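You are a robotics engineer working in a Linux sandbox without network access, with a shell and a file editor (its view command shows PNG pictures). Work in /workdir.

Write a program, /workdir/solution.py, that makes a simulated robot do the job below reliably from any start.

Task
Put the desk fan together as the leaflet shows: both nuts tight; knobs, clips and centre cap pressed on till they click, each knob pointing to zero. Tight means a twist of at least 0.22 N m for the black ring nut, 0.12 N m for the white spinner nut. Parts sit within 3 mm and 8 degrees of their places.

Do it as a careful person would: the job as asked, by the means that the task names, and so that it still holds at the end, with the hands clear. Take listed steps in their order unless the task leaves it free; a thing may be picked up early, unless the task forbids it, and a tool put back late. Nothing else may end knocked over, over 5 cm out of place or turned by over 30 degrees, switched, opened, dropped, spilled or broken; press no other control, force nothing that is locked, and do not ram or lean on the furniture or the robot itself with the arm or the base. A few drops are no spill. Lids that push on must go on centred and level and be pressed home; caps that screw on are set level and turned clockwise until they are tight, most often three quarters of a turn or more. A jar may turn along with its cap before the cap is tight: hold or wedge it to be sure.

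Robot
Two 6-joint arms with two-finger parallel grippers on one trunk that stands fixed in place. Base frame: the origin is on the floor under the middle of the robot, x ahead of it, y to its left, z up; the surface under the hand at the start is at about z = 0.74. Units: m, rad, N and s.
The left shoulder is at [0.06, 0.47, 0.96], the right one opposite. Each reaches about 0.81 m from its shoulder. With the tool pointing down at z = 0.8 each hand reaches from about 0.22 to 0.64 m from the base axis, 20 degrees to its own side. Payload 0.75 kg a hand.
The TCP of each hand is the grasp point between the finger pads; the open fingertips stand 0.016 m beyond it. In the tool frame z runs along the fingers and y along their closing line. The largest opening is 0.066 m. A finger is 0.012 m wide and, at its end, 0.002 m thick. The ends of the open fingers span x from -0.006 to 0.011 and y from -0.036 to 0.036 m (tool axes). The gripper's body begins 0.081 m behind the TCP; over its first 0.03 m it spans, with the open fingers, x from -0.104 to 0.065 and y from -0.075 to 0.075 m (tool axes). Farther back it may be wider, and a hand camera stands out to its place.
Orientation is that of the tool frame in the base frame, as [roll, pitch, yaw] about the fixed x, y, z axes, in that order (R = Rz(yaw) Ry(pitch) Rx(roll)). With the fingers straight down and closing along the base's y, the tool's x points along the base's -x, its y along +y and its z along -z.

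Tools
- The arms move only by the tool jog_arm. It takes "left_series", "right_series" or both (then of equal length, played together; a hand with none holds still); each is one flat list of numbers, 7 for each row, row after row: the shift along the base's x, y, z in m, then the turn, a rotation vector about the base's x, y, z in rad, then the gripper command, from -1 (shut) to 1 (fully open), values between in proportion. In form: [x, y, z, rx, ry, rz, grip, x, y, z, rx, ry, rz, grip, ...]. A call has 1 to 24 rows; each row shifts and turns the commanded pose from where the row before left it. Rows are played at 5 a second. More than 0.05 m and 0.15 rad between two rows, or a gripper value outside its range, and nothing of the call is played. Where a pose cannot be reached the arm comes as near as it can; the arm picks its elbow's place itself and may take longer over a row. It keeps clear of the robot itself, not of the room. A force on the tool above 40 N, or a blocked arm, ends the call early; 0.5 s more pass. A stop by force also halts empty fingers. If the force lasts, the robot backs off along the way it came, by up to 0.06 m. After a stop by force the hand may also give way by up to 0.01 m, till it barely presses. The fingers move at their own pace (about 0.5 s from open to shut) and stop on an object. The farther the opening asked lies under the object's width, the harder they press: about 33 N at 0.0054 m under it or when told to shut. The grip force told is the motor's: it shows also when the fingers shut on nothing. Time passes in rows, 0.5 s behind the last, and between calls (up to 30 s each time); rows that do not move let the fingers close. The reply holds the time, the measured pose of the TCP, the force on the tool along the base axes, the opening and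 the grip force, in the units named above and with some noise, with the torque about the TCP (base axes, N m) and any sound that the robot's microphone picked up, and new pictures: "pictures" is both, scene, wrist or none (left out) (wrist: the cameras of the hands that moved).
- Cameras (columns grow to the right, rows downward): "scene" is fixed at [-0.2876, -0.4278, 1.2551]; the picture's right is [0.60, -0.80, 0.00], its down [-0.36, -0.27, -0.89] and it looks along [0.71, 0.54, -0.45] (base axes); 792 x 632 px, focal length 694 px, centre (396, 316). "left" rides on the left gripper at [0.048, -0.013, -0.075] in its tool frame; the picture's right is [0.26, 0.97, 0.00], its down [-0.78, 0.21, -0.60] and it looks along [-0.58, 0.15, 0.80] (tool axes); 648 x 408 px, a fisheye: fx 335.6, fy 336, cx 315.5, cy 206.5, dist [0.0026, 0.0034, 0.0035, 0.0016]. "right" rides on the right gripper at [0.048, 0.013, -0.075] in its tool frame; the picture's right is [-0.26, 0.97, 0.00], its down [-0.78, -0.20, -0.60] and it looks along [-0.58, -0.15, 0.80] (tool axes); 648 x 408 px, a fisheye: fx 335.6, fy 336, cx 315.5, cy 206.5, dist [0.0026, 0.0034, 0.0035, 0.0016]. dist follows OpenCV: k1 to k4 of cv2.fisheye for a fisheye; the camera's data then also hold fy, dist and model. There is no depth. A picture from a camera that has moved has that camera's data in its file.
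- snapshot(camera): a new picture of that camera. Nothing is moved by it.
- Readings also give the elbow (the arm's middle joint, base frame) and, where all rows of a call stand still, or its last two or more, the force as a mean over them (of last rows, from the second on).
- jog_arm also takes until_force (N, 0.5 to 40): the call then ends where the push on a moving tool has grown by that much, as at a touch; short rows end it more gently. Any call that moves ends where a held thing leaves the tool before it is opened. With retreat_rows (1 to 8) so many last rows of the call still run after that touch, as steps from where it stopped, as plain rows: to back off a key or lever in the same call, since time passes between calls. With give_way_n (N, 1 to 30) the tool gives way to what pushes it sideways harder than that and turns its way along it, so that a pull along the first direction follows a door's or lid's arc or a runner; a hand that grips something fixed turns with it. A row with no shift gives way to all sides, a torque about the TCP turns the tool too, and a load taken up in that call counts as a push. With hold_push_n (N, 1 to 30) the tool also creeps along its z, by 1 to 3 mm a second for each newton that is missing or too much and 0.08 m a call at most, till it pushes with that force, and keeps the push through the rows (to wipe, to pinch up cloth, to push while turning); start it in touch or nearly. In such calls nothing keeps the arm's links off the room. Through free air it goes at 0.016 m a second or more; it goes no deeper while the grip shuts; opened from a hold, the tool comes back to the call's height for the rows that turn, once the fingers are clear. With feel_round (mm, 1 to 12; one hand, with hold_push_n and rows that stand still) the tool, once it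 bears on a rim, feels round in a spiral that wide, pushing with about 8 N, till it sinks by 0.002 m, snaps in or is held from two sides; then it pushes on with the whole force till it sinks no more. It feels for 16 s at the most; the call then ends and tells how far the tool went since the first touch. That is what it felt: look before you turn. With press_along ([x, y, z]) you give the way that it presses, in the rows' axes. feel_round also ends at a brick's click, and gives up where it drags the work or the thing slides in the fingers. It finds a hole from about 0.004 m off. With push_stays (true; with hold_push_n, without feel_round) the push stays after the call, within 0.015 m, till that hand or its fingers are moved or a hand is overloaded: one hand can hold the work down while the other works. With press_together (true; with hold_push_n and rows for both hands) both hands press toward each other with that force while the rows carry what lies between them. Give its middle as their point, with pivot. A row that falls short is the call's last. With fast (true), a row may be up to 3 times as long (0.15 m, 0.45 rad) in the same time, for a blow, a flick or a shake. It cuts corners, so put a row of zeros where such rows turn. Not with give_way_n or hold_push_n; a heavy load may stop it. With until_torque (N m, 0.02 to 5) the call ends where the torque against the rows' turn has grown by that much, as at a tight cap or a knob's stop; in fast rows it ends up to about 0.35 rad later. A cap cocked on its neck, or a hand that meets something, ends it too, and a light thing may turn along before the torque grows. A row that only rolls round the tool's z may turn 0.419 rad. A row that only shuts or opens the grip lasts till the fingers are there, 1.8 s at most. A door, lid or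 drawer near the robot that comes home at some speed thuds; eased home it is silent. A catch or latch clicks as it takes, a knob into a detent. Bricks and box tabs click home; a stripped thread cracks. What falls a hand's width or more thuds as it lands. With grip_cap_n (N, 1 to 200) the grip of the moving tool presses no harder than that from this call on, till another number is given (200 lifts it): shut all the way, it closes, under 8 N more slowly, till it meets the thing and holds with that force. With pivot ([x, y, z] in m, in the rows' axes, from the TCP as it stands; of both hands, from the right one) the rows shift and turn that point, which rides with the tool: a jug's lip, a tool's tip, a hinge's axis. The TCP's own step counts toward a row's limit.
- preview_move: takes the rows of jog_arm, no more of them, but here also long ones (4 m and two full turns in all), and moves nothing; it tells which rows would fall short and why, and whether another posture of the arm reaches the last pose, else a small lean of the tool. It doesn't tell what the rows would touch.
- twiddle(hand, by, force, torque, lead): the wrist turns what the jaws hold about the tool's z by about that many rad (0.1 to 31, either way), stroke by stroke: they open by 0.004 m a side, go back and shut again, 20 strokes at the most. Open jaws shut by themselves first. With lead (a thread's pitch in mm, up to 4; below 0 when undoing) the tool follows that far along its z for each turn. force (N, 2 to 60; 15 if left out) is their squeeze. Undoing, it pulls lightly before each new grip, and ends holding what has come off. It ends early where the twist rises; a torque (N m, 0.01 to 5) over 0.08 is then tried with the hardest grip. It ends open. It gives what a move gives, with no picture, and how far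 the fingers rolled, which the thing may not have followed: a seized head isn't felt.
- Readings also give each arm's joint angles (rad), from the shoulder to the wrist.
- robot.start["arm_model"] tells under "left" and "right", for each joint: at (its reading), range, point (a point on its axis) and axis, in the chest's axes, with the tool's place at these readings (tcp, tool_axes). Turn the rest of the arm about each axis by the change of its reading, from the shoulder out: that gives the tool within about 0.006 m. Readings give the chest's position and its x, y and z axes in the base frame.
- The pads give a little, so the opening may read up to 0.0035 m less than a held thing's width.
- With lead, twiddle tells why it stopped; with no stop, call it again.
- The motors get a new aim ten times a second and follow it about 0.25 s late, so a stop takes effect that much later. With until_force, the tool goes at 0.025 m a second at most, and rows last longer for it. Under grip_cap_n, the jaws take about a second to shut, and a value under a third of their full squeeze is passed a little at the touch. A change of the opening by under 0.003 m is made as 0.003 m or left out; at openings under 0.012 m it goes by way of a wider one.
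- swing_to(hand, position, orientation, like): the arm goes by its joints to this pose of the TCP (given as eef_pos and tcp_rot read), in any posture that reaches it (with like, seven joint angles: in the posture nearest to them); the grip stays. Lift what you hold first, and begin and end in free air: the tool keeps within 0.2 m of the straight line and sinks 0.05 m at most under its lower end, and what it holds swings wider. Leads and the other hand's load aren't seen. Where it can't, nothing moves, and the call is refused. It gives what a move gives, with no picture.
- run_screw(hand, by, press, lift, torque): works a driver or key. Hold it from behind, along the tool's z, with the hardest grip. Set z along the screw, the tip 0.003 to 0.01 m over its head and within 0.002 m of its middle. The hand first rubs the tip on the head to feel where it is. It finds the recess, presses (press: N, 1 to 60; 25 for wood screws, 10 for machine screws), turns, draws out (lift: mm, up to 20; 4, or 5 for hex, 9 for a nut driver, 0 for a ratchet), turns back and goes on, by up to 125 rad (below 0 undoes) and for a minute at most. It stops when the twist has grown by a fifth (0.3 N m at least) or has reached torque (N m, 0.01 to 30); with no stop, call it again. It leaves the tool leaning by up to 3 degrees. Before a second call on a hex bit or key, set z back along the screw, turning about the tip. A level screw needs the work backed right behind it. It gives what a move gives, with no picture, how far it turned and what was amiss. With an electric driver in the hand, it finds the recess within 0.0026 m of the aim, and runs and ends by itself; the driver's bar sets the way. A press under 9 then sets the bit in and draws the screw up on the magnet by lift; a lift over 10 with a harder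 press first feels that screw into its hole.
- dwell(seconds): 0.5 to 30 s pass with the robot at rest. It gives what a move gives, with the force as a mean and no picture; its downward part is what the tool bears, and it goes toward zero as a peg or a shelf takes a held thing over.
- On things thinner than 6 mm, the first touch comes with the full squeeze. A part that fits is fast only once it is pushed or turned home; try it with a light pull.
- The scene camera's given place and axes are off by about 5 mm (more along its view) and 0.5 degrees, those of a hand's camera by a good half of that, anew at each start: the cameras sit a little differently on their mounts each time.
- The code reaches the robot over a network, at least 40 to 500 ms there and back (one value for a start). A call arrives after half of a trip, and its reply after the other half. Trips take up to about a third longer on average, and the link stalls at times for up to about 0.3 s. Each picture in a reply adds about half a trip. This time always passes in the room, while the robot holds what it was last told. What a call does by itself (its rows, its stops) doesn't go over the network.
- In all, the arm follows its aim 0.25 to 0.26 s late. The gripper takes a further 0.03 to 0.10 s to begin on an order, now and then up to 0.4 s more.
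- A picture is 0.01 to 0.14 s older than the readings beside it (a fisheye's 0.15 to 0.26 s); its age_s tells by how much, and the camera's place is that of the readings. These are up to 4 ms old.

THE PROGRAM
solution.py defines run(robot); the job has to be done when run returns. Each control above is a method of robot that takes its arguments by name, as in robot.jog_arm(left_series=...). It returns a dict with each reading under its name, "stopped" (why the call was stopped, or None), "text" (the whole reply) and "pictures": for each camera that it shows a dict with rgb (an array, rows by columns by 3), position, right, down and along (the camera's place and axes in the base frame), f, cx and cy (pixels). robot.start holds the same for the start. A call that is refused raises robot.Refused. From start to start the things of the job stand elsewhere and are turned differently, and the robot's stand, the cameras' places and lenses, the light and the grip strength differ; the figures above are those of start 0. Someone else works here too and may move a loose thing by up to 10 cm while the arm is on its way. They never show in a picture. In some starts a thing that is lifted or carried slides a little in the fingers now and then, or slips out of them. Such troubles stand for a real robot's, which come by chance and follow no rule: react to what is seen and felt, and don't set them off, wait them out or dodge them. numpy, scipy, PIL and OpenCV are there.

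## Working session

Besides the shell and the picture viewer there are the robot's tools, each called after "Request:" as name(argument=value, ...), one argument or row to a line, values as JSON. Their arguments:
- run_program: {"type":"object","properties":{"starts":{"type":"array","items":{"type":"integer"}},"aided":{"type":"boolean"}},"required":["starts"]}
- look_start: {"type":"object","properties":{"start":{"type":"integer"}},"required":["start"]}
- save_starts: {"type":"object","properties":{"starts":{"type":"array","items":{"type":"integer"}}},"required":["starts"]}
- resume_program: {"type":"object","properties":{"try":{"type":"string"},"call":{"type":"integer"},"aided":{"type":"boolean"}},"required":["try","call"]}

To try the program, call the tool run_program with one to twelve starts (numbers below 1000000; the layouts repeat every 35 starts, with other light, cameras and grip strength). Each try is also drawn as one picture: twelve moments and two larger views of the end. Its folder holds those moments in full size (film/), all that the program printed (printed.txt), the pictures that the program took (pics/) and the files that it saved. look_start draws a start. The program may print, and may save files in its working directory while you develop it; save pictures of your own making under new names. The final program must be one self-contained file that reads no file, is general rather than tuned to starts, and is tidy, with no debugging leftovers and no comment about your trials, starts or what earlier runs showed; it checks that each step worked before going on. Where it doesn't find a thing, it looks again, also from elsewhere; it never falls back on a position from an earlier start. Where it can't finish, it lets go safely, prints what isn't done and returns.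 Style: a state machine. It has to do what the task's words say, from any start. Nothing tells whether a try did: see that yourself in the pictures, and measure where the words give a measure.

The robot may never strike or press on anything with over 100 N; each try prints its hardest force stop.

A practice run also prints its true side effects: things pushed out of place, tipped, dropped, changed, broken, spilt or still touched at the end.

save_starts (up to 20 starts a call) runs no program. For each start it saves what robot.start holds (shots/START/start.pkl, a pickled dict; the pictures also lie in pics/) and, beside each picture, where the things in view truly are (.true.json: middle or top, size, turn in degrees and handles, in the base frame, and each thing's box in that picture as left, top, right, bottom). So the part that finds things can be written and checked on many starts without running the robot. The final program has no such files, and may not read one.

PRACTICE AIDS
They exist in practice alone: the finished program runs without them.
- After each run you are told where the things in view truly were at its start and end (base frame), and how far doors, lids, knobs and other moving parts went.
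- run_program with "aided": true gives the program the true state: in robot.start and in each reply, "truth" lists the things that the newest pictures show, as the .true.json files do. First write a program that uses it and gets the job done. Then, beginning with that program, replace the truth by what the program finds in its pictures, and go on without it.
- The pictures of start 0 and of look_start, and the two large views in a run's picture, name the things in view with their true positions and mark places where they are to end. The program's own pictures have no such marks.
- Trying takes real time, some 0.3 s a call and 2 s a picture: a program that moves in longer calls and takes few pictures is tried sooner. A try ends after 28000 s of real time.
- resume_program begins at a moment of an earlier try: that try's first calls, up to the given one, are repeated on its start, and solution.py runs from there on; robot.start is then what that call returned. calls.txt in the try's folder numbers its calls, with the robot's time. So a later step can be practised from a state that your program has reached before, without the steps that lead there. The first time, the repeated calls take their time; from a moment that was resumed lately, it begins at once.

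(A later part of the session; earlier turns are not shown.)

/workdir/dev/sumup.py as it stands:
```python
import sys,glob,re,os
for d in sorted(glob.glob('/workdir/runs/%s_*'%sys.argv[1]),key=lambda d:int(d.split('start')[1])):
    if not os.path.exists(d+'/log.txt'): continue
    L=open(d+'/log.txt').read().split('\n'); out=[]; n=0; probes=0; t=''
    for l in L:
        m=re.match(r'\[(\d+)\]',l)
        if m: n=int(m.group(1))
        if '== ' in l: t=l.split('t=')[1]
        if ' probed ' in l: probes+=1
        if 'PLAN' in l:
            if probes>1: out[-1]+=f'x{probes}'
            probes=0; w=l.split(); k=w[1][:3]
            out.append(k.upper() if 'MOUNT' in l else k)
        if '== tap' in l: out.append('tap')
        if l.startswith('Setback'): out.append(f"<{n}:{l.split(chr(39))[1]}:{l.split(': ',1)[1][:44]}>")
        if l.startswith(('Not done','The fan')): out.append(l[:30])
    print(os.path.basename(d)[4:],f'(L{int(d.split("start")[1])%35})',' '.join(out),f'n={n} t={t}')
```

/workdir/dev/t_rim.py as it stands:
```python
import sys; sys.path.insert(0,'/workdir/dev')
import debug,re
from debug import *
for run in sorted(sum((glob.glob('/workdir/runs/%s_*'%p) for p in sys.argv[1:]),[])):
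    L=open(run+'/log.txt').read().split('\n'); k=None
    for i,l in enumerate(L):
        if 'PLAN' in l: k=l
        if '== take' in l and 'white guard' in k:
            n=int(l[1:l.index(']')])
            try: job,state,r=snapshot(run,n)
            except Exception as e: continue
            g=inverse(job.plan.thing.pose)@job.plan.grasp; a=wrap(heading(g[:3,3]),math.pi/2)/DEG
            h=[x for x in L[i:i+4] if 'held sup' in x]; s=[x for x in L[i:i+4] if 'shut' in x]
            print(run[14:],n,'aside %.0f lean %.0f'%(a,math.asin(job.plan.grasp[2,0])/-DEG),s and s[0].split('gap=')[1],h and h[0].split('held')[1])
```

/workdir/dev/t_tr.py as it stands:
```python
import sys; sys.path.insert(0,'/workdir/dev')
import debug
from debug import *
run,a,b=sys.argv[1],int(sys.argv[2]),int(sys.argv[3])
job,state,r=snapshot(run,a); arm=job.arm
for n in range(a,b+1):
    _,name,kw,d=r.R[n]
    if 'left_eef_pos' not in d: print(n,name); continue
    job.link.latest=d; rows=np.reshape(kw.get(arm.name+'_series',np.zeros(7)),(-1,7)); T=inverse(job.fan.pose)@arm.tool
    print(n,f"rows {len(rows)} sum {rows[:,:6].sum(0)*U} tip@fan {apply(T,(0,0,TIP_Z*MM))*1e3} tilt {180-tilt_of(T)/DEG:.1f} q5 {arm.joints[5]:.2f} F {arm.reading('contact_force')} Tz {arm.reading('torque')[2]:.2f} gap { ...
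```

Request:
run_program(
  starts=[130,116,117,118,119,123,125,126],
  aided=true,
)

```text
start 130: the program ran to its end; ended at 1508 s after 689 calls; force stops 0; side effects: none; picture: runs/048_start130/film.png
truly, at the start (base frame, m): desk fan stand middle [0.561, 0.038, 0.82], turned 166.0 degrees; small white guard middle [0.555, 0.23, 0.772], turned 76.0 degrees; hub spacer middle [0.62, 0.379, 0.752], turned 127.0 degrees; small orange propeller middle [0.364, 0.261, 0.758], turned -90.0 degrees; small teal guard middle [0.567, -0.207, 0.77], turned -92.0 degrees; black speed knob middle [0.524, 0.435, 0.756], turned 23.0 degrees; red timer knob middle [0.437, -0.207, 0.756], turned -69.0 degrees; black ring nut middle [0.594, 0.449, 0.751], turned 156.0 degrees; white spinner nut middle [0.344, 0.357, 0.755], turned -14.0 degrees; rim clip middle [0.357, -0.102, 0.754], turned -30.0 degrees; rim clip middle [0.289, -0.254, 0.754], turned -113.0 degrees; rim clip middle [0.268, -0.071, 0.746], turned -89.0 degrees; rim clip middle [0.397, -0.011, 0.754], turned -84.0 degrees; centre cap middle [0.278, -0.128, 0.754], turned -123.0 degrees; grey work board middle [0.457, 0.047, 0.744], turned -90.0 degrees
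truly, at the end (base frame, m): desk fan stand middle [0.325, -0.003, 0.82], turned -87.0 degrees; small white guard middle [0.347, -0.002, 0.86], turned 94.0 degrees; hub spacer middle [0.621, 0.379, 0.752], turned 127.0 degrees; small orange propeller middle [0.364, 0.261, 0.758], turned -90.0 degrees; small teal guard middle [0.567, -0.207, 0.77], turned -92.0 degrees; black speed knob middle [0.279, 0.027, 0.777], turned -87.0 degrees; red timer knob middle [0.283, -0.037, 0.777], turned -84.0 degrees; black ring nut middle [0.489, 0.382, 0.753], turned -175.0 degrees; rim clip middle [0.377, -0.149, 0.754], turned -33.0 degrees; rim clip middle [0.289, -0.254, 0.754], turned -114.0 degrees; rim clip middle [0.401, -0.293, 0.754], turned -68.0 degrees; rim clip middle [0.424, -0.124, 0.754], turned -101.0 degrees; centre cap middle [0.329, -0.175, 0.755], turned -65.0 degrees; purple plug middle [0.543, 0.541, 0.746], turned 90.0 degrees; red plug middle [0.543, 0.583, 0.746], turned 90.0 degrees; white plug middle [0.543, 0.625, 0.746], turned 90.0 degrees
Setback in step 'approach': the clip is not where it was
Not done: ring nut, spacer, propeller, spinner nut, teal guard, clip, clip, clip, clip, centre cap

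start 116: the program ran to its end; ended at 1731 s after 789 calls; force stops 0; side effects: none; picture: runs/048_start116/film.png
truly, at the start (base frame, m): desk fan stand middle [0.567, 0.094, 0.82], turned -110.0 degrees; small white guard middle [0.555, 0.277, 0.772], turned 88.0 degrees; hub spacer middle [0.481, 0.505, 0.744], turned 13.0 degrees; small orange propeller middle [0.326, 0.321, 0.758], turned -98.0 degrees; small teal guard middle [0.532, -0.105, 0.77], turned -90.0 degrees; black speed knob middle [0.431, 0.475, 0.756], turned 173.0 degrees; red timer knob middle [0.303, 0.093, 0.756], turned -67.0 degrees; black ring nut middle [0.303, 0.482, 0.753], turned -22.0 degrees; white spinner nut middle [0.431, 0.414, 0.755], turned -10.0 degrees; rim clip middle [0.375, -0.249, 0.754], turned 152.0 degrees; rim clip middle [0.442, -0.221, 0.754], turned -78.0 degrees; rim clip middle [0.377, -0.112, 0.754], turned 95.0 degrees; rim clip middle [0.341, -0.225, 0.754], turned -149.0 degrees; centre cap middle [0.531, -0.26, 0.755], turned -40.0 degrees; grey work board middle [0.452, 0.1, 0.744], turned -90.0 degrees
truly, at the end (base frame, m): desk fan stand middle [0.32, 0.019, 0.82], turned -100.0 degrees; small white guard middle [0.341, 0.015, 0.86], turned 80.0 degrees; small orange propeller middle [0.342, 0.01, 0.872], turned -83.0 degrees; small teal guard middle [0.34, 0.015, 0.894], turned -100.0 degrees; black speed knob middle [0.282, 0.058, 0.777], turned -100.0 degrees; red timer knob middle [0.271, -0.005, 0.777], turned -97.0 degrees; black ring nut middle [0.341, 0.015, 0.846], turned 70.0 degrees; white spinner nut middle [0.341, 0.015, 0.89], turned 97.0 degrees; rim clip middle [0.389, -0.054, 0.883], turned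 -161.0 degrees; rim clip middle [0.272, -0.033, 0.883], turned -73.0 degrees; rim clip middle [0.293, 0.084, 0.883], turned 99.0 degrees; centre cap middle [0.34, 0.015, 0.912], turned -59.0 degrees; purple plug middle [0.543, 0.591, 0.746], turned 90.0 degrees; red plug middle [0.543, 0.633, 0.746], turned 90.0 degrees
Setback in step 'shove': the stand is not where it was
The fan is put together.

start 117: the program ran to its end; ended at 1726 s after 783 calls; force stops 0; side effects: none; picture: runs/048_start117/film.png
truly, at the start (base frame, m): desk fan stand middle [0.562, 0.071, 0.82], turned 23.0 degrees; small white guard middle [0.526, 0.278, 0.772], turned -88.0 degrees; hub spacer middle [0.603, 0.397, 0.752], turned 158.0 degrees; small orange propeller middle [0.336, 0.391, 0.758], turned 103.0 degrees; small teal guard middle [0.541, -0.132, 0.77], turned -88.0 degrees; black speed knob middle [0.382, 0.121, 0.756], turned -161.0 degrees; red timer knob middle [0.318, 0.045, 0.756], turned 143.0 degrees; black ring nut middle [0.519, 0.418, 0.753], turned -9.0 degrees; white spinner nut middle [0.392, 0.169, 0.755], turned 33.0 degrees; rim clip middle [0.451, -0.018, 0.754], turned -20.0 degrees; rim clip middle [0.576, -0.258, 0.754], turned 174.0 degrees; rim clip middle [0.396, 0.007, 0.754], turned -114.0 degrees; rim clip middle [0.425, -0.349, 0.746], turned -160.0 degrees; centre cap middle [0.37, -0.173, 0.755], turned -62.0 degrees; grey work board middle [0.453, 0.07, 0.744], turned -88.0 degrees
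truly, at the end (base frame, m): desk fan stand middle [0.337, 0.004, 0.82], turned -81.0 degrees; small white guard middle [0.358, 0.008, 0.86], turned -171.0 degrees; hub spacer middle [0.358, 0.007, 0.857], turned 172.0 degrees; small orange propeller middle [0.36, 0.013, 0.872], turned 72.0 degrees; small teal guard middle [0.357, 0.007, 0.894], turned -81.0 degrees; black speed knob middle [0.288, 0.029, 0.777], turned -80.0 degrees; red timer knob middle [0.299, -0.035, 0.777], turned -79.0 degrees; black ring nut middle [0.359, 0.007, 0.846], turned 99.0 degrees; white spinner nut middle [0.359, 0.007, 0.89], turned 113.0 degrees; rim clip middle [0.407, 0.076, 0.883], turned 52.0 degrees; rim clip middle [0.309, -0.06, 0.883], turned -146.0 degrees; rim clip middle [0.29, 0.057, 0.883], turned -150.0 degrees; rim clip middle [0.426, -0.042, 0.883], turned -41.0 degrees; centre cap middle [0.357, 0.007, 0.912], turned -73.0 degrees; purple plug middle [0.543, 0.541, 0.746], turned 90.0 degrees; red plug middle [0.543, 0.583, 0.746], turned 90.0 degrees
The fan is put together.

start 118: the program ran to its end; ended at 1709 s after 748 calls; force stops 0; side effects: none; picture: runs/048_start118/film.png
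truly, at the start (base frame, m): desk fan stand middle [0.485, 0.05, 0.82], turned -90.0 degrees; small white guard middle [0.51, 0.238, 0.772], turned -10.0 degrees; hub spacer middle [0.503, 0.415, 0.752], turned -178.0 degrees; small orange propeller middle [0.335, 0.291, 0.758], turned 102.0 degrees; small teal guard middle [0.51, -0.116, 0.77], turned -174.0 degrees; black speed knob middle [0.27, 0.087, 0.753], turned 30.0 degrees; red timer knob middle [0.333, 0.08, 0.756], turned 169.0 degrees; black ring nut middle [0.624, 0.09, 0.753], turned 103.0 degrees; white spinner nut middle [0.633, 0.18, 0.753], turned 73.0 degrees; rim clip middle [0.532, -0.257, 0.754], turned -50.0 degrees; rim clip middle [0.311, -0.191, 0.754], turned -66.0 degrees; rim clip middle [0.403, -0.148, 0.754], turned -134.0 degrees; rim clip middle [0.418, -0.295, 0.754], turned 86.0 degrees; centre cap middle [0.319, -0.239, 0.755], turned 161.0 degrees; grey work board middle [0.452, 0.05, 0.744], turned -90.0 degrees
truly, at the end (base frame, m): desk fan stand middle [0.331, 0.017, 0.82], turned -95.0 degrees; small white guard middle [0.354, 0.015, 0.86], turned -5.0 degrees; hub spacer middle [0.353, 0.015, 0.857], turned 132.0 degrees; small orange propeller middle [0.354, 0.021, 0.872], turned 83.0 degrees; small teal guard middle [0.354, 0.016, 0.894], turned 175.0 degrees; black speed knob middle [0.29, 0.052, 0.777], turned -95.0 degrees; red timer knob middle [0.285, -0.011, 0.777], turned -95.0 degrees; black ring nut middle [0.353, 0.015, 0.846], turned 170.0 degrees; white spinner nut middle [0.353, 0.015, 0.89], turned 162.0 degrees; rim clip middle [0.289, -0.039, 0.883], turned -34.0 degrees; rim clip middle [0.418, 0.069, 0.883], turned -140.0 degrees; rim clip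 middle [0.407, -0.05, 0.883], turned -28.0 degrees; rim clip middle [0.3, 0.08, 0.883], turned 68.0 degrees; centre cap middle [0.354, 0.016, 0.912], turned 54.0 degrees; purple plug middle [0.543, 0.541, 0.746], turned 90.0 degrees; red plug middle [0.543, 0.583, 0.746], turned 90.0 degrees
The fan is put together.

start 119: the program ran to its end; ended at 1179 s after 351 calls; force stops 0; side effects: none; picture: runs/048_start119/film.png
truly, at the start (base frame, m): desk fan stand middle [0.368, -0.05, 0.82], turned -99.0 degrees; small white guard middle [0.544, 0.172, 0.772], turned -90.0 degrees; hub spacer middle [0.442, 0.335, 0.752], turned 35.0 degrees; small orange propeller middle [0.336, 0.131, 0.758], turned 113.0 degrees; small teal guard middle [0.542, -0.238, 0.77], turned -90.0 degrees; black speed knob middle [0.634, 0.032, 0.756], turned -92.0 degrees; red timer knob middle [0.429, -0.242, 0.756], turned 57.0 degrees; black ring nut middle [0.628, 0.35, 0.753], turned -92.0 degrees; white spinner nut middle [0.408, 0.29, 0.755], turned 11.0 degrees; rim clip middle [0.505, 0.055, 0.754], turned 98.0 degrees; rim clip middle [0.446, -0.403, 0.754], turned -76.0 degrees; rim clip middle [0.407, -0.191, 0.754], turned -16.0 degrees; rim clip middle [0.597, -0.114, 0.754], turned 99.0 degrees; centre cap middle [0.331, -0.246, 0.755], turned 85.0 degrees; grey work board middle [0.463, -0.033, 0.744], turned -90.0 degrees
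truly, at the end (base frame, m): desk fan stand middle [0.328, -0.02, 0.82], turned -85.0 degrees; small white guard middle [0.346, -0.023, 0.864], turned -177.0 degrees; hub spacer middle [0.425, 0.182, 0.752], turned 11.0 degrees; small orange propeller middle [0.336, 0.131, 0.758], turned 113.0 degrees; small teal guard middle [0.542, -0.238, 0.77], turned -90.0 degrees; black speed knob middle [0.282, 0.008, 0.777], turned -86.0 degrees; red timer knob middle [0.287, -0.056, 0.777], turned -86.0 degrees; black ring nut middle [0.628, 0.35, 0.753], turned -92.0 degrees; white spinner nut middle [0.329, 0.279, 0.755], turned -6.0 degrees; rim clip middle [0.505, 0.055, 0.754], turned 98.0 degrees; rim clip middle [0.446, -0.402, 0.754], turned -76.0 degrees; rim clip middle [0.407, -0.191, 0.754], turned -16.0 degrees; rim clip middle [0.597, -0.114, 0.754], turned 99.0 degrees; centre cap middle [0.331, -0.246, 0.755], turned 85.0 degrees; purple plug middle [0.543, 0.441, 0.746], turned 90.0 degrees; red plug middle [0.543, 0.483, 0.746], turned 90.0 degrees
Setback in step 'offer': stopped in row 12 (left hand): the held thing left the tool; the commanded pose is no
Setback in step 'survey': the stand is not in sight
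Setback in step 'survey': the stand is not in sight
Setback in step 'survey': the stand is not in sight
Setback in step 'survey': the stand is not in sight
Setback in step 'survey': the stand is not in sight
Setback in step 'survey': the stand is not in sight
Setback in step 'survey': the stand is not in sight
Setback in step 'survey': the stand is not in sight
Not done: white guard, ring nut, spacer, propeller, spinner nut, teal guard, clip, clip, clip, clip, centre ca

start 123: the program ran to its end; ended at 1981 s after 861 calls; force stops 0; side effects: none; picture: runs/048_start123/film.png
truly, at the start (base frame, m): desk fan stand middle [0.559, -0.059, 0.82], turned 34.0 degrees; small white guard middle [0.527, 0.152, 0.772], turned -90.0 degrees; hub spacer middle [0.301, 0.313, 0.752], turned -94.0 degrees; small orange propeller middle [0.343, 0.162, 0.758], turned -15.0 degrees; small teal guard middle [0.527, -0.258, 0.77], turned -90.0 degrees; black speed knob middle [0.303, -0.211, 0.756], turned 136.0 degrees; red timer knob middle [0.289, -0.012, 0.756], turned -32.0 degrees; black ring nut middle [0.573, 0.265, 0.753], turned 2.0 degrees; white spinner nut middle [0.544, 0.331, 0.755], turned 61.0 degrees; rim clip middle [0.322, -0.114, 0.754], turned -98.0 degrees; rim clip middle [0.413, -0.252, 0.754], turned 75.0 degrees; rim clip middle [0.346, -0.177, 0.754], turned 84.0 degrees; rim clip middle [0.317, -0.395, 0.754], turned -91.0 degrees; centre cap middle [0.383, -0.36, 0.755], turned 107.0 degrees; grey work board middle [0.447, -0.053, 0.744], turned -90.0 degrees
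truly, at the end (base frame, m): desk fan stand middle [0.333, -0.005, 0.82], turned -87.0 degrees; small white guard middle [0.355, -0.004, 0.86], turned -87.0 degrees; hub spacer middle [0.355, -0.004, 0.857], turned 179.0 degrees; small orange propeller middle [0.36, -0.007, 0.872], turned -35.0 degrees; small teal guard middle [0.354, -0.003, 0.894], turned -87.0 degrees; black speed knob middle [0.287, 0.024, 0.777], turned -86.0 degrees; red timer knob middle [0.291, -0.04, 0.777], turned -85.0 degrees; black ring nut middle [0.355, -0.004, 0.846], turned 91.0 degrees; white spinner nut middle [0.355, -0.004, 0.89], turned -179.0 degrees; rim clip middle [0.411, 0.058, 0.883], turned 120.0 degrees; rim clip middle [0.298, -0.066, 0.883], turned 99.0 degrees; rim clip middle [0.417, -0.06, 0.883], turned -152.0 degrees; rim clip middle [0.292, 0.052, 0.883], turned 116.0 degrees; centre cap middle [0.354, -0.003, 0.912], turned 42.0 degrees; purple plug middle [0.543, 0.441, 0.746], turned 90.0 degrees; red plug middle [0.543, 0.483, 0.746], turned 90.0 degrees
Setback in step 'take': the fingers have missed the propeller
Setback in step 'approach': the propeller is not where it was
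The fan is put together.

start 125: the program ran to its end; ended at 2123 s after 890 calls; force stops 0; side effects: none; picture: runs/048_start125/film.png
truly, at the start (base frame, m): desk fan stand middle [0.551, -0.045, 0.82], turned -63.0 degrees; small white guard middle [0.523, 0.164, 0.772], turned -162.0 degrees; hub spacer middle [0.264, 0.066, 0.744], turned 94.0 degrees; small orange propeller middle [0.384, 0.355, 0.758], turned 102.0 degrees; small teal guard middle [0.541, -0.233, 0.77], turned -91.0 degrees; black speed knob middle [0.297, -0.118, 0.756], turned -45.0 degrees; red timer knob middle [0.431, -0.334, 0.756], turned 75.0 degrees; black ring nut middle [0.373, 0.203, 0.753], turned 126.0 degrees; rim clip middle [0.541, -0.338, 0.754], turned 62.0 degrees; rim clip middle [0.438, -0.068, 0.754], turned -97.0 degrees; rim clip middle [0.297, -0.206, 0.754], turned -156.0 degrees; rim clip middle [0.324, -0.373, 0.754], turned -97.0 degrees; centre cap middle [0.39, -0.089, 0.755], turned -17.0 degrees; grey work board middle [0.466, -0.026, 0.744], turned -91.0 degrees
truly, at the end (base frame, m): desk fan stand middle [0.333, 0.012, 0.82], turned -91.0 degrees; small white guard middle [0.355, 0.012, 0.86], turned 179.0 degrees; hub spacer middle [0.355, 0.012, 0.857], turned -146.0 degrees; small orange propeller middle [0.356, 0.017, 0.872], turned 78.0 degrees; small teal guard middle [0.355, 0.013, 0.894], turned -91.0 degrees; black speed knob middle [0.29, 0.045, 0.777], turned -92.0 degrees; red timer knob middle [0.289, -0.019, 0.777], turned -97.0 degrees; black ring nut middle [0.355, 0.012, 0.846], turned -124.0 degrees; white spinner nut middle [0.355, 0.012, 0.89], turned -17.0 degrees; rim clip middle [0.294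, -0.046, 0.883], turned 100.0 degrees; rim clip middle [0.416, 0.07, 0.883], turned -53.0 degrees; rim clip middle [0.413, -0.049, 0.883], turned -76.0 degrees; rim clip middle [0.297, 0.073, 0.883], turned -69.0 degrees; centre cap middle [0.355, 0.013, 0.912], turned -47.0 degrees; purple plug middle [0.543, 0.441, 0.746], turned 90.0 degrees; red plug middle [0.543, 0.483, 0.746], turned 90.0 degrees
Setback in step 'approach': the timer knob is not where it was
Setback in step 'insert': the clip does not go on
The fan is put together.

start 126: the program ran to its end; ended at 1928 s after 795 calls; force stops 0; side effects: none; picture: runs/048_start126/film.png
truly, at the start (base frame, m): desk fan stand middle [0.491, -0.052, 0.82], turned -91.0 degrees; small white guard middle [0.62, 0.326, 0.772], turned 72.0 degrees; hub spacer middle [0.453, 0.1, 0.752], turned -53.0 degrees; small orange propeller middle [0.369, 0.164, 0.758], turned -91.0 degrees; small teal guard middle [0.558, -0.231, 0.77], turned 74.0 degrees; black speed knob middle [0.435, -0.151, 0.756], turned 106.0 degrees; red timer knob middle [0.354, -0.074, 0.756], turned 26.0 degrees; black ring nut middle [0.329, 0.349, 0.751], turned 64.0 degrees; white spinner nut middle [0.264, 0.199, 0.747], turned -39.0 degrees; rim clip middle [0.351, -0.032, 0.754], turned 48.0 degrees; rim clip middle [0.348, -0.18, 0.754], turned 86.0 degrees; rim clip middle [0.599, -0.058, 0.754], turned 4.0 degrees; rim clip middle [0.381, -0.133, 0.754], turned 40.0 degrees; centre cap middle [0.303, -0.329, 0.755], turned 72.0 degrees; grey work board middle [0.458, -0.052, 0.744], turned -91.0 degrees
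truly, at the end (base frame, m): desk fan stand middle [0.328, 0.012, 0.82], turned -87.0 degrees; small white guard middle [0.35, 0.014, 0.86], turned 3.0 degrees; small orange propeller middle [0.346, 0.017, 0.872], turned 143.0 degrees; small teal guard middle [0.35, 0.013, 0.894], turned 93.0 degrees; black speed knob middle [0.283, 0.042, 0.777], turned -88.0 degrees; red timer knob middle [0.286, -0.022, 0.777], turned -86.0 degrees; black ring nut middle [0.35, 0.014, 0.846], turned -119.0 degrees; white spinner nut middle [0.35, 0.014, 0.89], turned 59.0 degrees; rim clip middle [0.288, 0.071, 0.883], turned -15.0 degrees; rim clip middle [0.294, -0.048, 0.883], turned 101.0 degrees; rim clip middle [0.407, 0.076, 0.883], turned -22.0 degrees; rim clip middle [0.412, -0.043, 0.883], turned 56.0 degrees; centre cap middle [0.35, 0.013, 0.912], turned 46.0 degrees; purple plug middle [0.543, 0.441, 0.746], turned 90.0 degrees; red plug middle [0.543, 0.483, 0.746], turned 90.0 degrees; white plug middle [0.543, 0.525, 0.746], turned 90.0 degrees
The fan is put together.
```

```bash
cd /workdir; python dev/sumup.py 048; python dev/check.py 048 | cut -c1-200
```

```text
start116 (L11) tim cli sta sta <110:shove:the stand is not where it was> SPE TIM WHIx3 RIN SPA PRO SPI TEAx2 CLI tap CLI cli CLIx2 cli CLIx2 CEN The fan is put together. n=788 t=1726 cpu=151
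start117 (L12) tim cli cli sta sta SPE TIM WHIx2 RIN SPA PROx2 SPI TEA CLI CLI tap CLI cli CLIx2 CEN The fan is put together. n=782 t=1722 cpu=134
start118 (L13) spe tim sta SPE tap TIMx2 WHI rin RINx2 SPA PRO spi SPI TEA CLI CLI tap cli CLI cli CLI CEN The fan is put together. n=747 t=1704 cpu=139
start119 (L14) sta sta spi spa whi spe SPE TIM WHI <220:offer:stopped in row 12 (left hand): the held thin> <223:survey:the stand is not in sight> <238:survey:the stand is not in sight> <254:survey:the stand is not in sight> <270:survey:the stand is not in sight> <286:survey:the stand is not in sight> <302:survey:the stand is not in sight> <318:survey:the stand is not in sight> <334:survey:the stand is not in sight> Not done: white guard, ring nu n=348 t=1164 cpu=197
start123 (L18) tim cli sta sta SPE TIMx2 WHIx6 RIN SPA PRO <416:take:the fingers have missed the propeller> PRO <422:approach:the propeller is not where it was> PRO SPI TEA CLI CLIx2 cli CLI cli CLIx6 CEN The fan is put together. n=860 t=1976 cpu=236
start125 (L20) cen spe cli spa cli sta sta SPE TIM <218:approach:the timer knob is not where it was> TIMx3 WHI RIN SPA PRO SPI TEA CLI CLI <752:insert:the clip does not go on>x10 CLI cli cli CLI CEN The fan is put together. n=889 t=2118 cpu=207
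start126 (L21) cli sta sta SPEx2 TIM TIM WHI rin RINx2 SPA PRO SPI TEA CLIx2 CLI cli CLIx2 cli CLIx2 CEN The fan is put together. n=794 t=1923 cpu=165
start130 (L25) cli <26:approach:the clip is not where it was> cli cen cli cli cli sta sta SPE TIM WHIx2 rin RIN RIN RIN RIN RIN RIN RIN RIN RIN RIN RIN RIN RIN RIN RIN RIN RIN RIN RIN RIN RIN RIN RIN Not done: ring nut, spacer, pr n=686 t=1502 cpu=189
116 snaps 7 [] OK
117 snaps 7 [] OK
118 snaps 7 [] OK
119 snaps 2 [] [('white guard', [0.346, -0.023, 0.864], 11), ('ring nut', [0.628, 0.35, 0.753], 0), ('spacer', [0.425, 0.182, 0.752], 0), ('propeller', [0.336, 0.131, 0.758], 0), ('spinner nut', [0.32
123 snaps 7 [] OK
125 snaps 7 [] [('timer knob', 'yaw', -6)]
126 snaps 7 [] OK
130 snaps 2 [] [('ring nut', [0.489, 0.382, 0.753], 0), ('spacer', [0.621, 0.379, 0.752], 0), ('propeller', [0.364, 0.261, 0.758], 0), ('spinner nut', [0.345, 0.357, 0.755], 0), ('teal guard', [0.567,
```

```bash
cd /workdir; awk '/PLAN ring nut/{c++} c>=2{print; n++} n>26{exit}' runs/048_start130/log.txt | cut -c1-175; echo; awk '/PLAN white guard/{c++} c>=1{print; n++} n>34{exit}' runs/048_start119/log.txt | cut -c1-175
```

```text
   PLAN ring nut left at [522.5 378.9] lean -0 cost 0.6 MOUNT [0. 0.]
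[302] == approach t=825 cpu=164
[303]   loose sup 0.85/138 d [   0.7    1.8    0.9    0.6   -0.2 -148.1] at [523.2 380.6 747.1] yaw -0 tilt 1 TRUE [518. 387. 753.] yaw -148.0 tilt 0
[304]   loose sup 0.81/133 d [  -0.4   -1.1    0.4    1.5   -0.2 -148. ] at [522.8 379.5 747.5] yaw -0 tilt 1 TRUE [518. 387. 753.] yaw -148.0 tilt 0
[304] == take t=831 cpu=165
[309]   shut [ 0.9 -0.4 19.6] F=[ 3.1 -0.2  0.6] gap=38.0 
[310]   held sup 0.75/120 d [ 1.1  3.1  0.2  0.6 -1.2  0. ]  
[310] == put_down t=841 cpu=165
[316]   loose sup 0.73/132 d [   0.3   -0.2   -0.7    1.7    0.6 -166.5] at [519.  375.7 747.2] yaw -0 tilt 1 TRUE [515. 381. 753.] yaw -131.0 tilt 0
[316] == choose t=850 cpu=165
   PLAN ring nut left at [518.8 375.6] lean -0 cost 0.7 MOUNT [0. 0.]
[316] == approach t=850 cpu=166
[317]   loose sup 0.75/137 d [  -3.1    3.7    0.2    0.9    1.  -166. ] at [515.9 379.3 747.4] yaw -0 tilt 1 TRUE [515. 381. 753.] yaw -131.0 tilt 0
[318]   loose sup 0.83/134 d [   1.2   -1.5    0.2   -0.7   -0.1 -166. ] at [517.1 377.8 747.6] yaw -0 tilt 0 TRUE [515. 381. 753.] yaw -131.0 tilt 0
[318] == take t=857 cpu=166
[323]   shut [ 0.5  0.5 19.3] F=[ 2.8 -0.7  0.2] gap=38.9 
[324]   held sup 0.72/119 d [-1.2  3.2 -0.1  1.2 -1.5 -0. ]  
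[324] == put_down t=867 cpu=166
[330]   loose sup 0.79/133 d [   0.3    0.1   -0.8    0.    -0.2 -125.5] at [518.8 377.  747.2] yaw 0 tilt 0 TRUE [514. 384. 753.] yaw -171.0 tilt 0
[330] == choose t=877 cpu=167
   PLAN ring nut left at [518.8 377. ] lean -0 cost 0.7 MOUNT [0. 0.]
[330] == approach t=877 cpu=167
[331]   loose sup 0.85/138 d [   0.3    0.9   -0.1    1.    -0.5 -126. ] at [519.2 377.9 747.1] yaw 0 tilt 1 TRUE [514. 384. 753.] yaw -171.0 tilt 0
[332]   loose sup 0.76/132 d [  -1.    -0.     0.3    2.4    0.3 -125.9] at [518.2 377.9 747.4] yaw 0 tilt 1 TRUE [514. 384. 753.] yaw -171.0 tilt 0
[332] == take t=882 cpu=167
[342]   shut [-1.  -0.1 20.1] F=[-1.6 -0.4 -0.8] gap=37.6 
[343]   held sup 0.72/119 d [ 0.6  3.3  0.3  0.1 -1.   0. ]  

   PLAN white guard left at [541.2 174.9] lean -0 cost 0.0 FERRY [472. 304.]
[118] == approach t=420 cpu=92
[119]   loose sup 0.86/379 d [ 0.4  0.5  1.1 -0.1  0.  -0.1] at [541.6 175.4 749.1] yaw 0 tilt 0 TRUE [544. 172. 772.] yaw -90.0 tilt 0
[120]   loose sup 0.90/251 d [ 0.3  0.2 -0.5  0.2 -0.4  0.1] at [542.  175.6 748.5] yaw 0 tilt 0 TRUE [544. 172. 772.] yaw -90.0 tilt 0
[120] == take t=427 cpu=93
[127]   shut [  1.7 -72.8  45.2] F=[ 6.2 -3.   0.5] gap=0.8 
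[128]   held sup 0.86/219 d [ 4.4 -0.9 -0.3 -0.1  0.6  3.4]  
[128] == put_down t=444 cpu=93
[134]   loose sup 0.90/263 d [ 0.3 -1.1  1.3 -0.2 -0.4  0.4] at [476.  304.  748.5] yaw 4 tilt 0 TRUE [479. 301. 772.] yaw -86.0 tilt 0
[134] == choose t=456 cpu=94
   PLAN speed knob left at [634.3  34.8] lean 48 cost 2.1 FERRY [568. 136.]
[134] == approach t=456 cpu=94
[135]   loose sup 0.87/106 d [ 3.2 -0.7 -1.7 -0.3  0.   0.1] at [637.5  34.1 745.1] yaw -91 tilt 0 TRUE [634.  32. 756.] yaw -92.0 tilt 0
[136]   loose sup 0.73/106 d [-3.1  3.   4.5  0.9 -0.3 -0.2] at [634.4  37.1 749.6] yaw -91 tilt 1 TRUE [634.  32. 756.] yaw -92.0 tilt 0
[136] == take t=465 cpu=95
[140]   shut [11.  -0.7 18.3] F=[ 3.3 -2.2  0. ] gap=25.0 
[141]   held sup 0.63/81 d [-1.7  1.1  1.  -0.7 -3.1 -0.7]  
[141] == put_down t=475 cpu=95
[147]   loose sup 0.73/106 d [ 0.6  0.3 -0.9 -1.8  1.7  1.9] at [568.5 133.7 750.4] yaw -44 tilt 1 TRUE [570. 130. 756.] yaw -46.0 tilt 0
[147] == choose t=488 cpu=95
   PLAN speed knob left at [568.4 133.7] lean 20 cost 0.9 MOUNT [-32. -66.]
[147] == approach t=488 cpu=95
[148]   loose sup 0.87/106 d [ 3.8  0.4 -3.9 -0.1  0.6 -0.6] at [572.3 134.  746.5] yaw -45 tilt 0 TRUE [570. 130. 756.] yaw -46.0 tilt 0
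[149]   loose sup 0.83/106 d [-2.9  0.1  1.6  0.3  0.9 -0.6] at [569.4 134.2 748. ] yaw -45 tilt 1 TRUE [570. 130. 756.] yaw -46.0 tilt 0
[149] == take t=495 cpu=96
[157]   shut [ 6.   0.5 20.4] F=[-0.7  0.2 -0.3] gap=24.8 
[158]   held sup 0.81/79 d [ 0.4  0.4  1.1  0.6 -0.8  0.7]  
[158] == offer t=514 cpu=96
[159]   held sup 0.82/79 d [ 0.   0.   0.   0.1 -0.6  0.1]  
[159]   fan sup 0.72/293 d [ 1.7 -0.5 -0.5 -0.1 -0.  -0.2] part-seat [-2.7  1.5 21.   0.4 -0.5  0.1] TRUE-seat [-3.4  1.  19.5] yaw -1 tilt 1
[159] == insert t=520 cpu=97
[162]   held sup 0.83/78 d [ 0.  -0.   0.   0.1 -0.4  0.6]  
[162]   fan sup 0.72/284 d [ 0.1 -0.   0.2 -0.1 -0.2 -0.1] part-seat [-0.   0.3 15.7  0.9 -0.8  0.5] TRUE-seat [-0.4 -0.  14.5] yaw -2 tilt 1
[162]   aimed [ -0.    0.3   6.7  15.  -14.4   8.5] F=[ 0.7 -2.7 -1.4] gap=24.8 TRUE-seat [-0.4 -0.  14.5] yaw -2 tilt 1
[163]   probed 1.3 F=[ 1.  -0.2  3.8] gap=24.8 TRUE-seat [-0.4 -0.   3.5] yaw -2 tilt 0
```

```bash
cd /workdir; sed -n '/^\[209\]/,/^\[238\]/p' runs/048_start119/log.txt | cut -c1-175 | tail -18; python dev/t_tr.py runs/048_start119 216 222 | cut -c1-170; echo; grep -h -A1 "shut" runs/048_start130/log.txt | grep held | head -13 | cut -c1-80; grep -m1 gauge runs/048_start130/log.txt | cut -c1-120; python dev/t_rim.py 048
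```

```text
[209]   fan sup 0.75/575 d [-0.2 -2.2 -0.1 -0.1 -0.2  0.8]  
[209] == approach t=638 cpu=101
[210]   loose sup 0.91/341 d [-0.3  0.5  0.1 -0.3  0.1 -0.1] at [475.7 304.5 748.5] yaw 4 tilt 0 TRUE [479. 301. 772.] yaw -86.0 tilt 0
[211]   loose sup 0.86/346 d [ 0.2 -0.3  0.   0.3  0.1 -0.1] at [475.9 304.2 748.6] yaw 4 tilt 0 TRUE [479. 301. 772.] yaw -86.0 tilt 0
[211] == take t=648 cpu=104
[217]   shut [ 2.1 73.3 46.2] F=[ 2.4 -0.3 -0.4] gap=0.7 
[218]   held sup 0.82/280 d [-4.5  0.2 -0.4 -0.6 -0.3  3.4]  
[218] == offer t=663 cpu=104
[220] !! stopped in row 12 (left hand): the held thing left the tool; the commanded pose is now the measured one
Setback in step 'offer': stopped in row 12 (left hand): the held thing left the tool; the commanded pose is now the measured one
[220] == recover t=671 cpu=104
[223] == survey t=676 cpu=104
Setback in step 'survey': the stand is not in sight
[236] == recover t=724 cpu=118
[238] == survey t=740 cpu=118
216 rows 6 sum [ 3.8 -2.5  8.8 -0.3 -1.1 -0.1] tip@fan [-235.6  143.1   30.8] tilt 0.4 q5 -0.44 F [ 1.4 -0.2 -2.2] Tz 0.00 gap 17.8 
217 rows 4 sum [-0.3  0.1 -0.   0.1 -0.  -0.1] tip@fan [-235.8  143.4   31. ] tilt 0.4 q5 -0.44 F [ 2.4 -0.3 -0.4] Tz 0.01 gap 0.7 
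218 rows 5 sum [ 2.7 -1.3 39.1 -0.5 -1.   0.1] tip@fan [-235.1  144.4   60.9] tilt 0.4 q5 -0.43 F [ 2.1 -0.9 -6.4] Tz -0.02 gap 0.7 
219 rows 13 sum [ -64.5 -112.3  152.5    2.7   -0.3  -37.4] tip@fan [-126.1   75.2  225. ] tilt 0.8 q5 -0.03 F [-7.4  6.7 -2. ] Tz 0.02 gap 0.7 
220 rows 12 sum [-141.4 -128.7  -44.6    3.7   -0.6  -53.3] tip@fan [-11.  -72.6 187.4] tilt 0.9 q5 0.54 F [ 2.2 -5.8  2.6] Tz 0.00 gap 0.0 stopped in row 12 (left hand):
221 rows 1 sum [0. 0. 0. 0. 0. 0.] tip@fan [-11.1 -72.7 187.3] tilt 0.9 q5 0.54 F [ 2.  -5.8  1.3] Tz 0.00 gap 0.0 
222 rows 3 sum [-0.1  0.1 -0.1  0.   0.  -0. ] tip@fan [-11.7 -72.9 188.3] tilt 0.9 q5 0.54 F [-2.2  3.  -0.3] Tz 0.01 gap 10.0 

[61]   held sup 0.85/25 d [ 1.1  0.   0.6 -0.4 -0.   0. ]  
[76]   held sup 0.78/152 d [ 0.2 -0.3 -0.3 -0.3  0.8  0.6]  
[93]   held sup 0.64/29 d [-2.4 -0.5 -0.4 -0.3  0.1  0. ]  
[105]   held sup 0.82/24 d [ 0.7  0.1 -0.2 -0.8 -0.5  0. ]  
[203]   held sup 0.74/89 d [-3.5 -0.2  0.9  1.  -0.2 -0.5]  
[228]   held sup 0.79/77 d [ 0.6  0.3  1.1  1.  -1.2 -1.1]  
[257]   held sup 0.85/234 d [ 3.  -4.8 -1.  -0.1  0.6 -3.7]  
[296]   held sup 0.65/110 d [ 3.4 -0.2 -0.2  0.6 -0.6  0.7]  
[310]   held sup 0.75/120 d [ 1.1  3.1  0.2  0.6 -1.2  0. ]  
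[324]   held sup 0.72/119 d [-1.2  3.2 -0.1  1.2 -1.5 -0. ]  
[343]   held sup 0.72/119 d [ 0.6  3.3  0.3  0.1 -1.   0. ]  
[359]   held sup 0.75/119 d [ 0.9  3.2  0.3  0.7 -0.9  0. ]  
[377]   held sup 0.73/118 d [ 0.3  3.4 -0.   0.4 -0.8  0. ]  
[23]   gauge [15, 12] [-2.3  0.3  0.8  3.4 -2.3 -2. ] [-0.8 -0.1  0.3 -1.2  2.2 -0.5] F=[-1.1  1.7  0.5] gap=66.0 
048_start116 186 aside -13 lean -0 0.7   sup 0.81/218 d [ 4.2 -0.3 -0.3  0.   0.4  3.5]  
048_start117 217 aside -9 lean -0 0.8   sup 0.82/227 d [-4.5 -0.  -1.3 -1.1  0.2  3.5]  
048_start118 180 aside -13 lean -0 0.7   sup 0.85/187 d [ 4.1 -0.8 -0.6  0.9  0.3  3.3]  
048_start119 120 aside -13 lean -0 0.8   sup 0.86/219 d [ 4.4 -0.9 -0.3 -0.1  0.6  3.4]  
048_start119 211 aside -9 lean -0 0.7   sup 0.82/280 d [-4.5  0.2 -0.4 -0.6 -0.3  3.4]  
048_start123 190 aside 13 lean -0 0.8   sup 0.83/274 d [ 1.5 -5.9  0.7 -0.3  0.5 -4.2]  
048_start125 306 aside 13 lean -0 0.9   sup 0.87/273 d [ 2.5 -4.2 -0.4 -0.3  0.3 -3.9]  
048_start126 207 aside -13 lean -0 1.0   sup 0.83/178 d [ 1.3  4.1 -1.3 -0.2  1.1  3.1]  
048_start130 245 aside 13 lean -0 0.7   sup 0.85/234 d [ 3.  -4.8 -1.  -0.1  0.6 -3.7]  
```

```bash
cd /workdir; python - <<'EOF'
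import cv2,numpy as np,glob
r='/workdir/runs/048_start119/ov/'
f=[x for x in sorted(glob.glob(r+'*.jpg')) if int(x[-8:-4])<=221][-1]; print(f)
ims=[cv2.resize(cv2.imread(x),None,fx=.55,fy=.55,interpolation=cv2.INTER_AREA) for x in (f,'/workdir/runs/048_start130/ov/0310.jpg')]
cv2.imwrite('/workdir/view/c.jpg',np.hstack(ims))
EOF
cat src/d_fingers.py | tail -42
```

```text
/workdir/runs/048_start119/ov/0218.jpg


def finger_points(points, side, gap):
    return (np.array(points, float) + [TIP_X, gap / MM / 2, 0]) * [1, side, 1]


def open_fingers(gap):
    """The outlines of both fingers near their tips."""
    wires = []
    for side in (1, -1):
        near, far, outer, outer_root, far_root = finger_points(
            [(4.82, -0.09, TIP_Z), (-4.82, -0.09, TIP_Z), (4.82, 2.16, TIP_Z), (14.18, 21.86, -30), (-17.8, 3.53, -20)],
            side, gap)
        wires += [Wire(outer, outer_root, (0, side, 0.3), DARK, 30), Wire(far, far_root, (-1, 0, 0), DARK, 30),
                  Wire(far, near, (0, 0, 1), DARK, 10)]
    return Body(wires)


def mask_fingers(view, mount, gap):
    """Mark the pixels that the fingers cover."""
    covered = np.zeros(view.free.shape, np.uint8)
    shares = np.linspace(0, 1, 7)[:, None, None, None]
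    for side in (1, -1):
        for hull in FINGER_HULLS:
            corners = apply(inverse(mount), finger_points(hull, side, gap) * MM)
            pixels = view.project(corners[:, None] * shares + corners * (1 - shares)).reshape(-1, 2)
            cv2.fillConvexPoly(covered, cv2.convexHull(np.round(pixels).astype(np.int32)), 1)
    view.free = cv2.dilate(covered, np.ones((5, 5), np.uint8)) == 0


def fit_mount(view, given, gap):
    """The camera's true place on the hand, from the open fingers in its picture."""
    expected = inverse(given)
    covariance = spread_of((3 * MM, 3 * MM, 6 * MM), 0.3 * DEG)
    lever = np.eye(6)
    lever[:3, 3:] = np.cross(np.eye(3), expected[:3, 3]).T
    covariance = lever @ covariance @ lever.T
    starts = [nudged(expected, np.array([0, down, depth, 0, 0, 0]) * MM) for down in (-2, 2) for depth in (-6, 0, 6)]
    fits = [fit_edges(view, open_fingers(gap), start, expected, covariance, spreads=(10, 8, 6, 4, 3, 2, 1, 0.7, 0.7))
            for start in starts]
    best = max(fits, key=lambda fit: fit.support)
    return inverse(best.where), best.support
```

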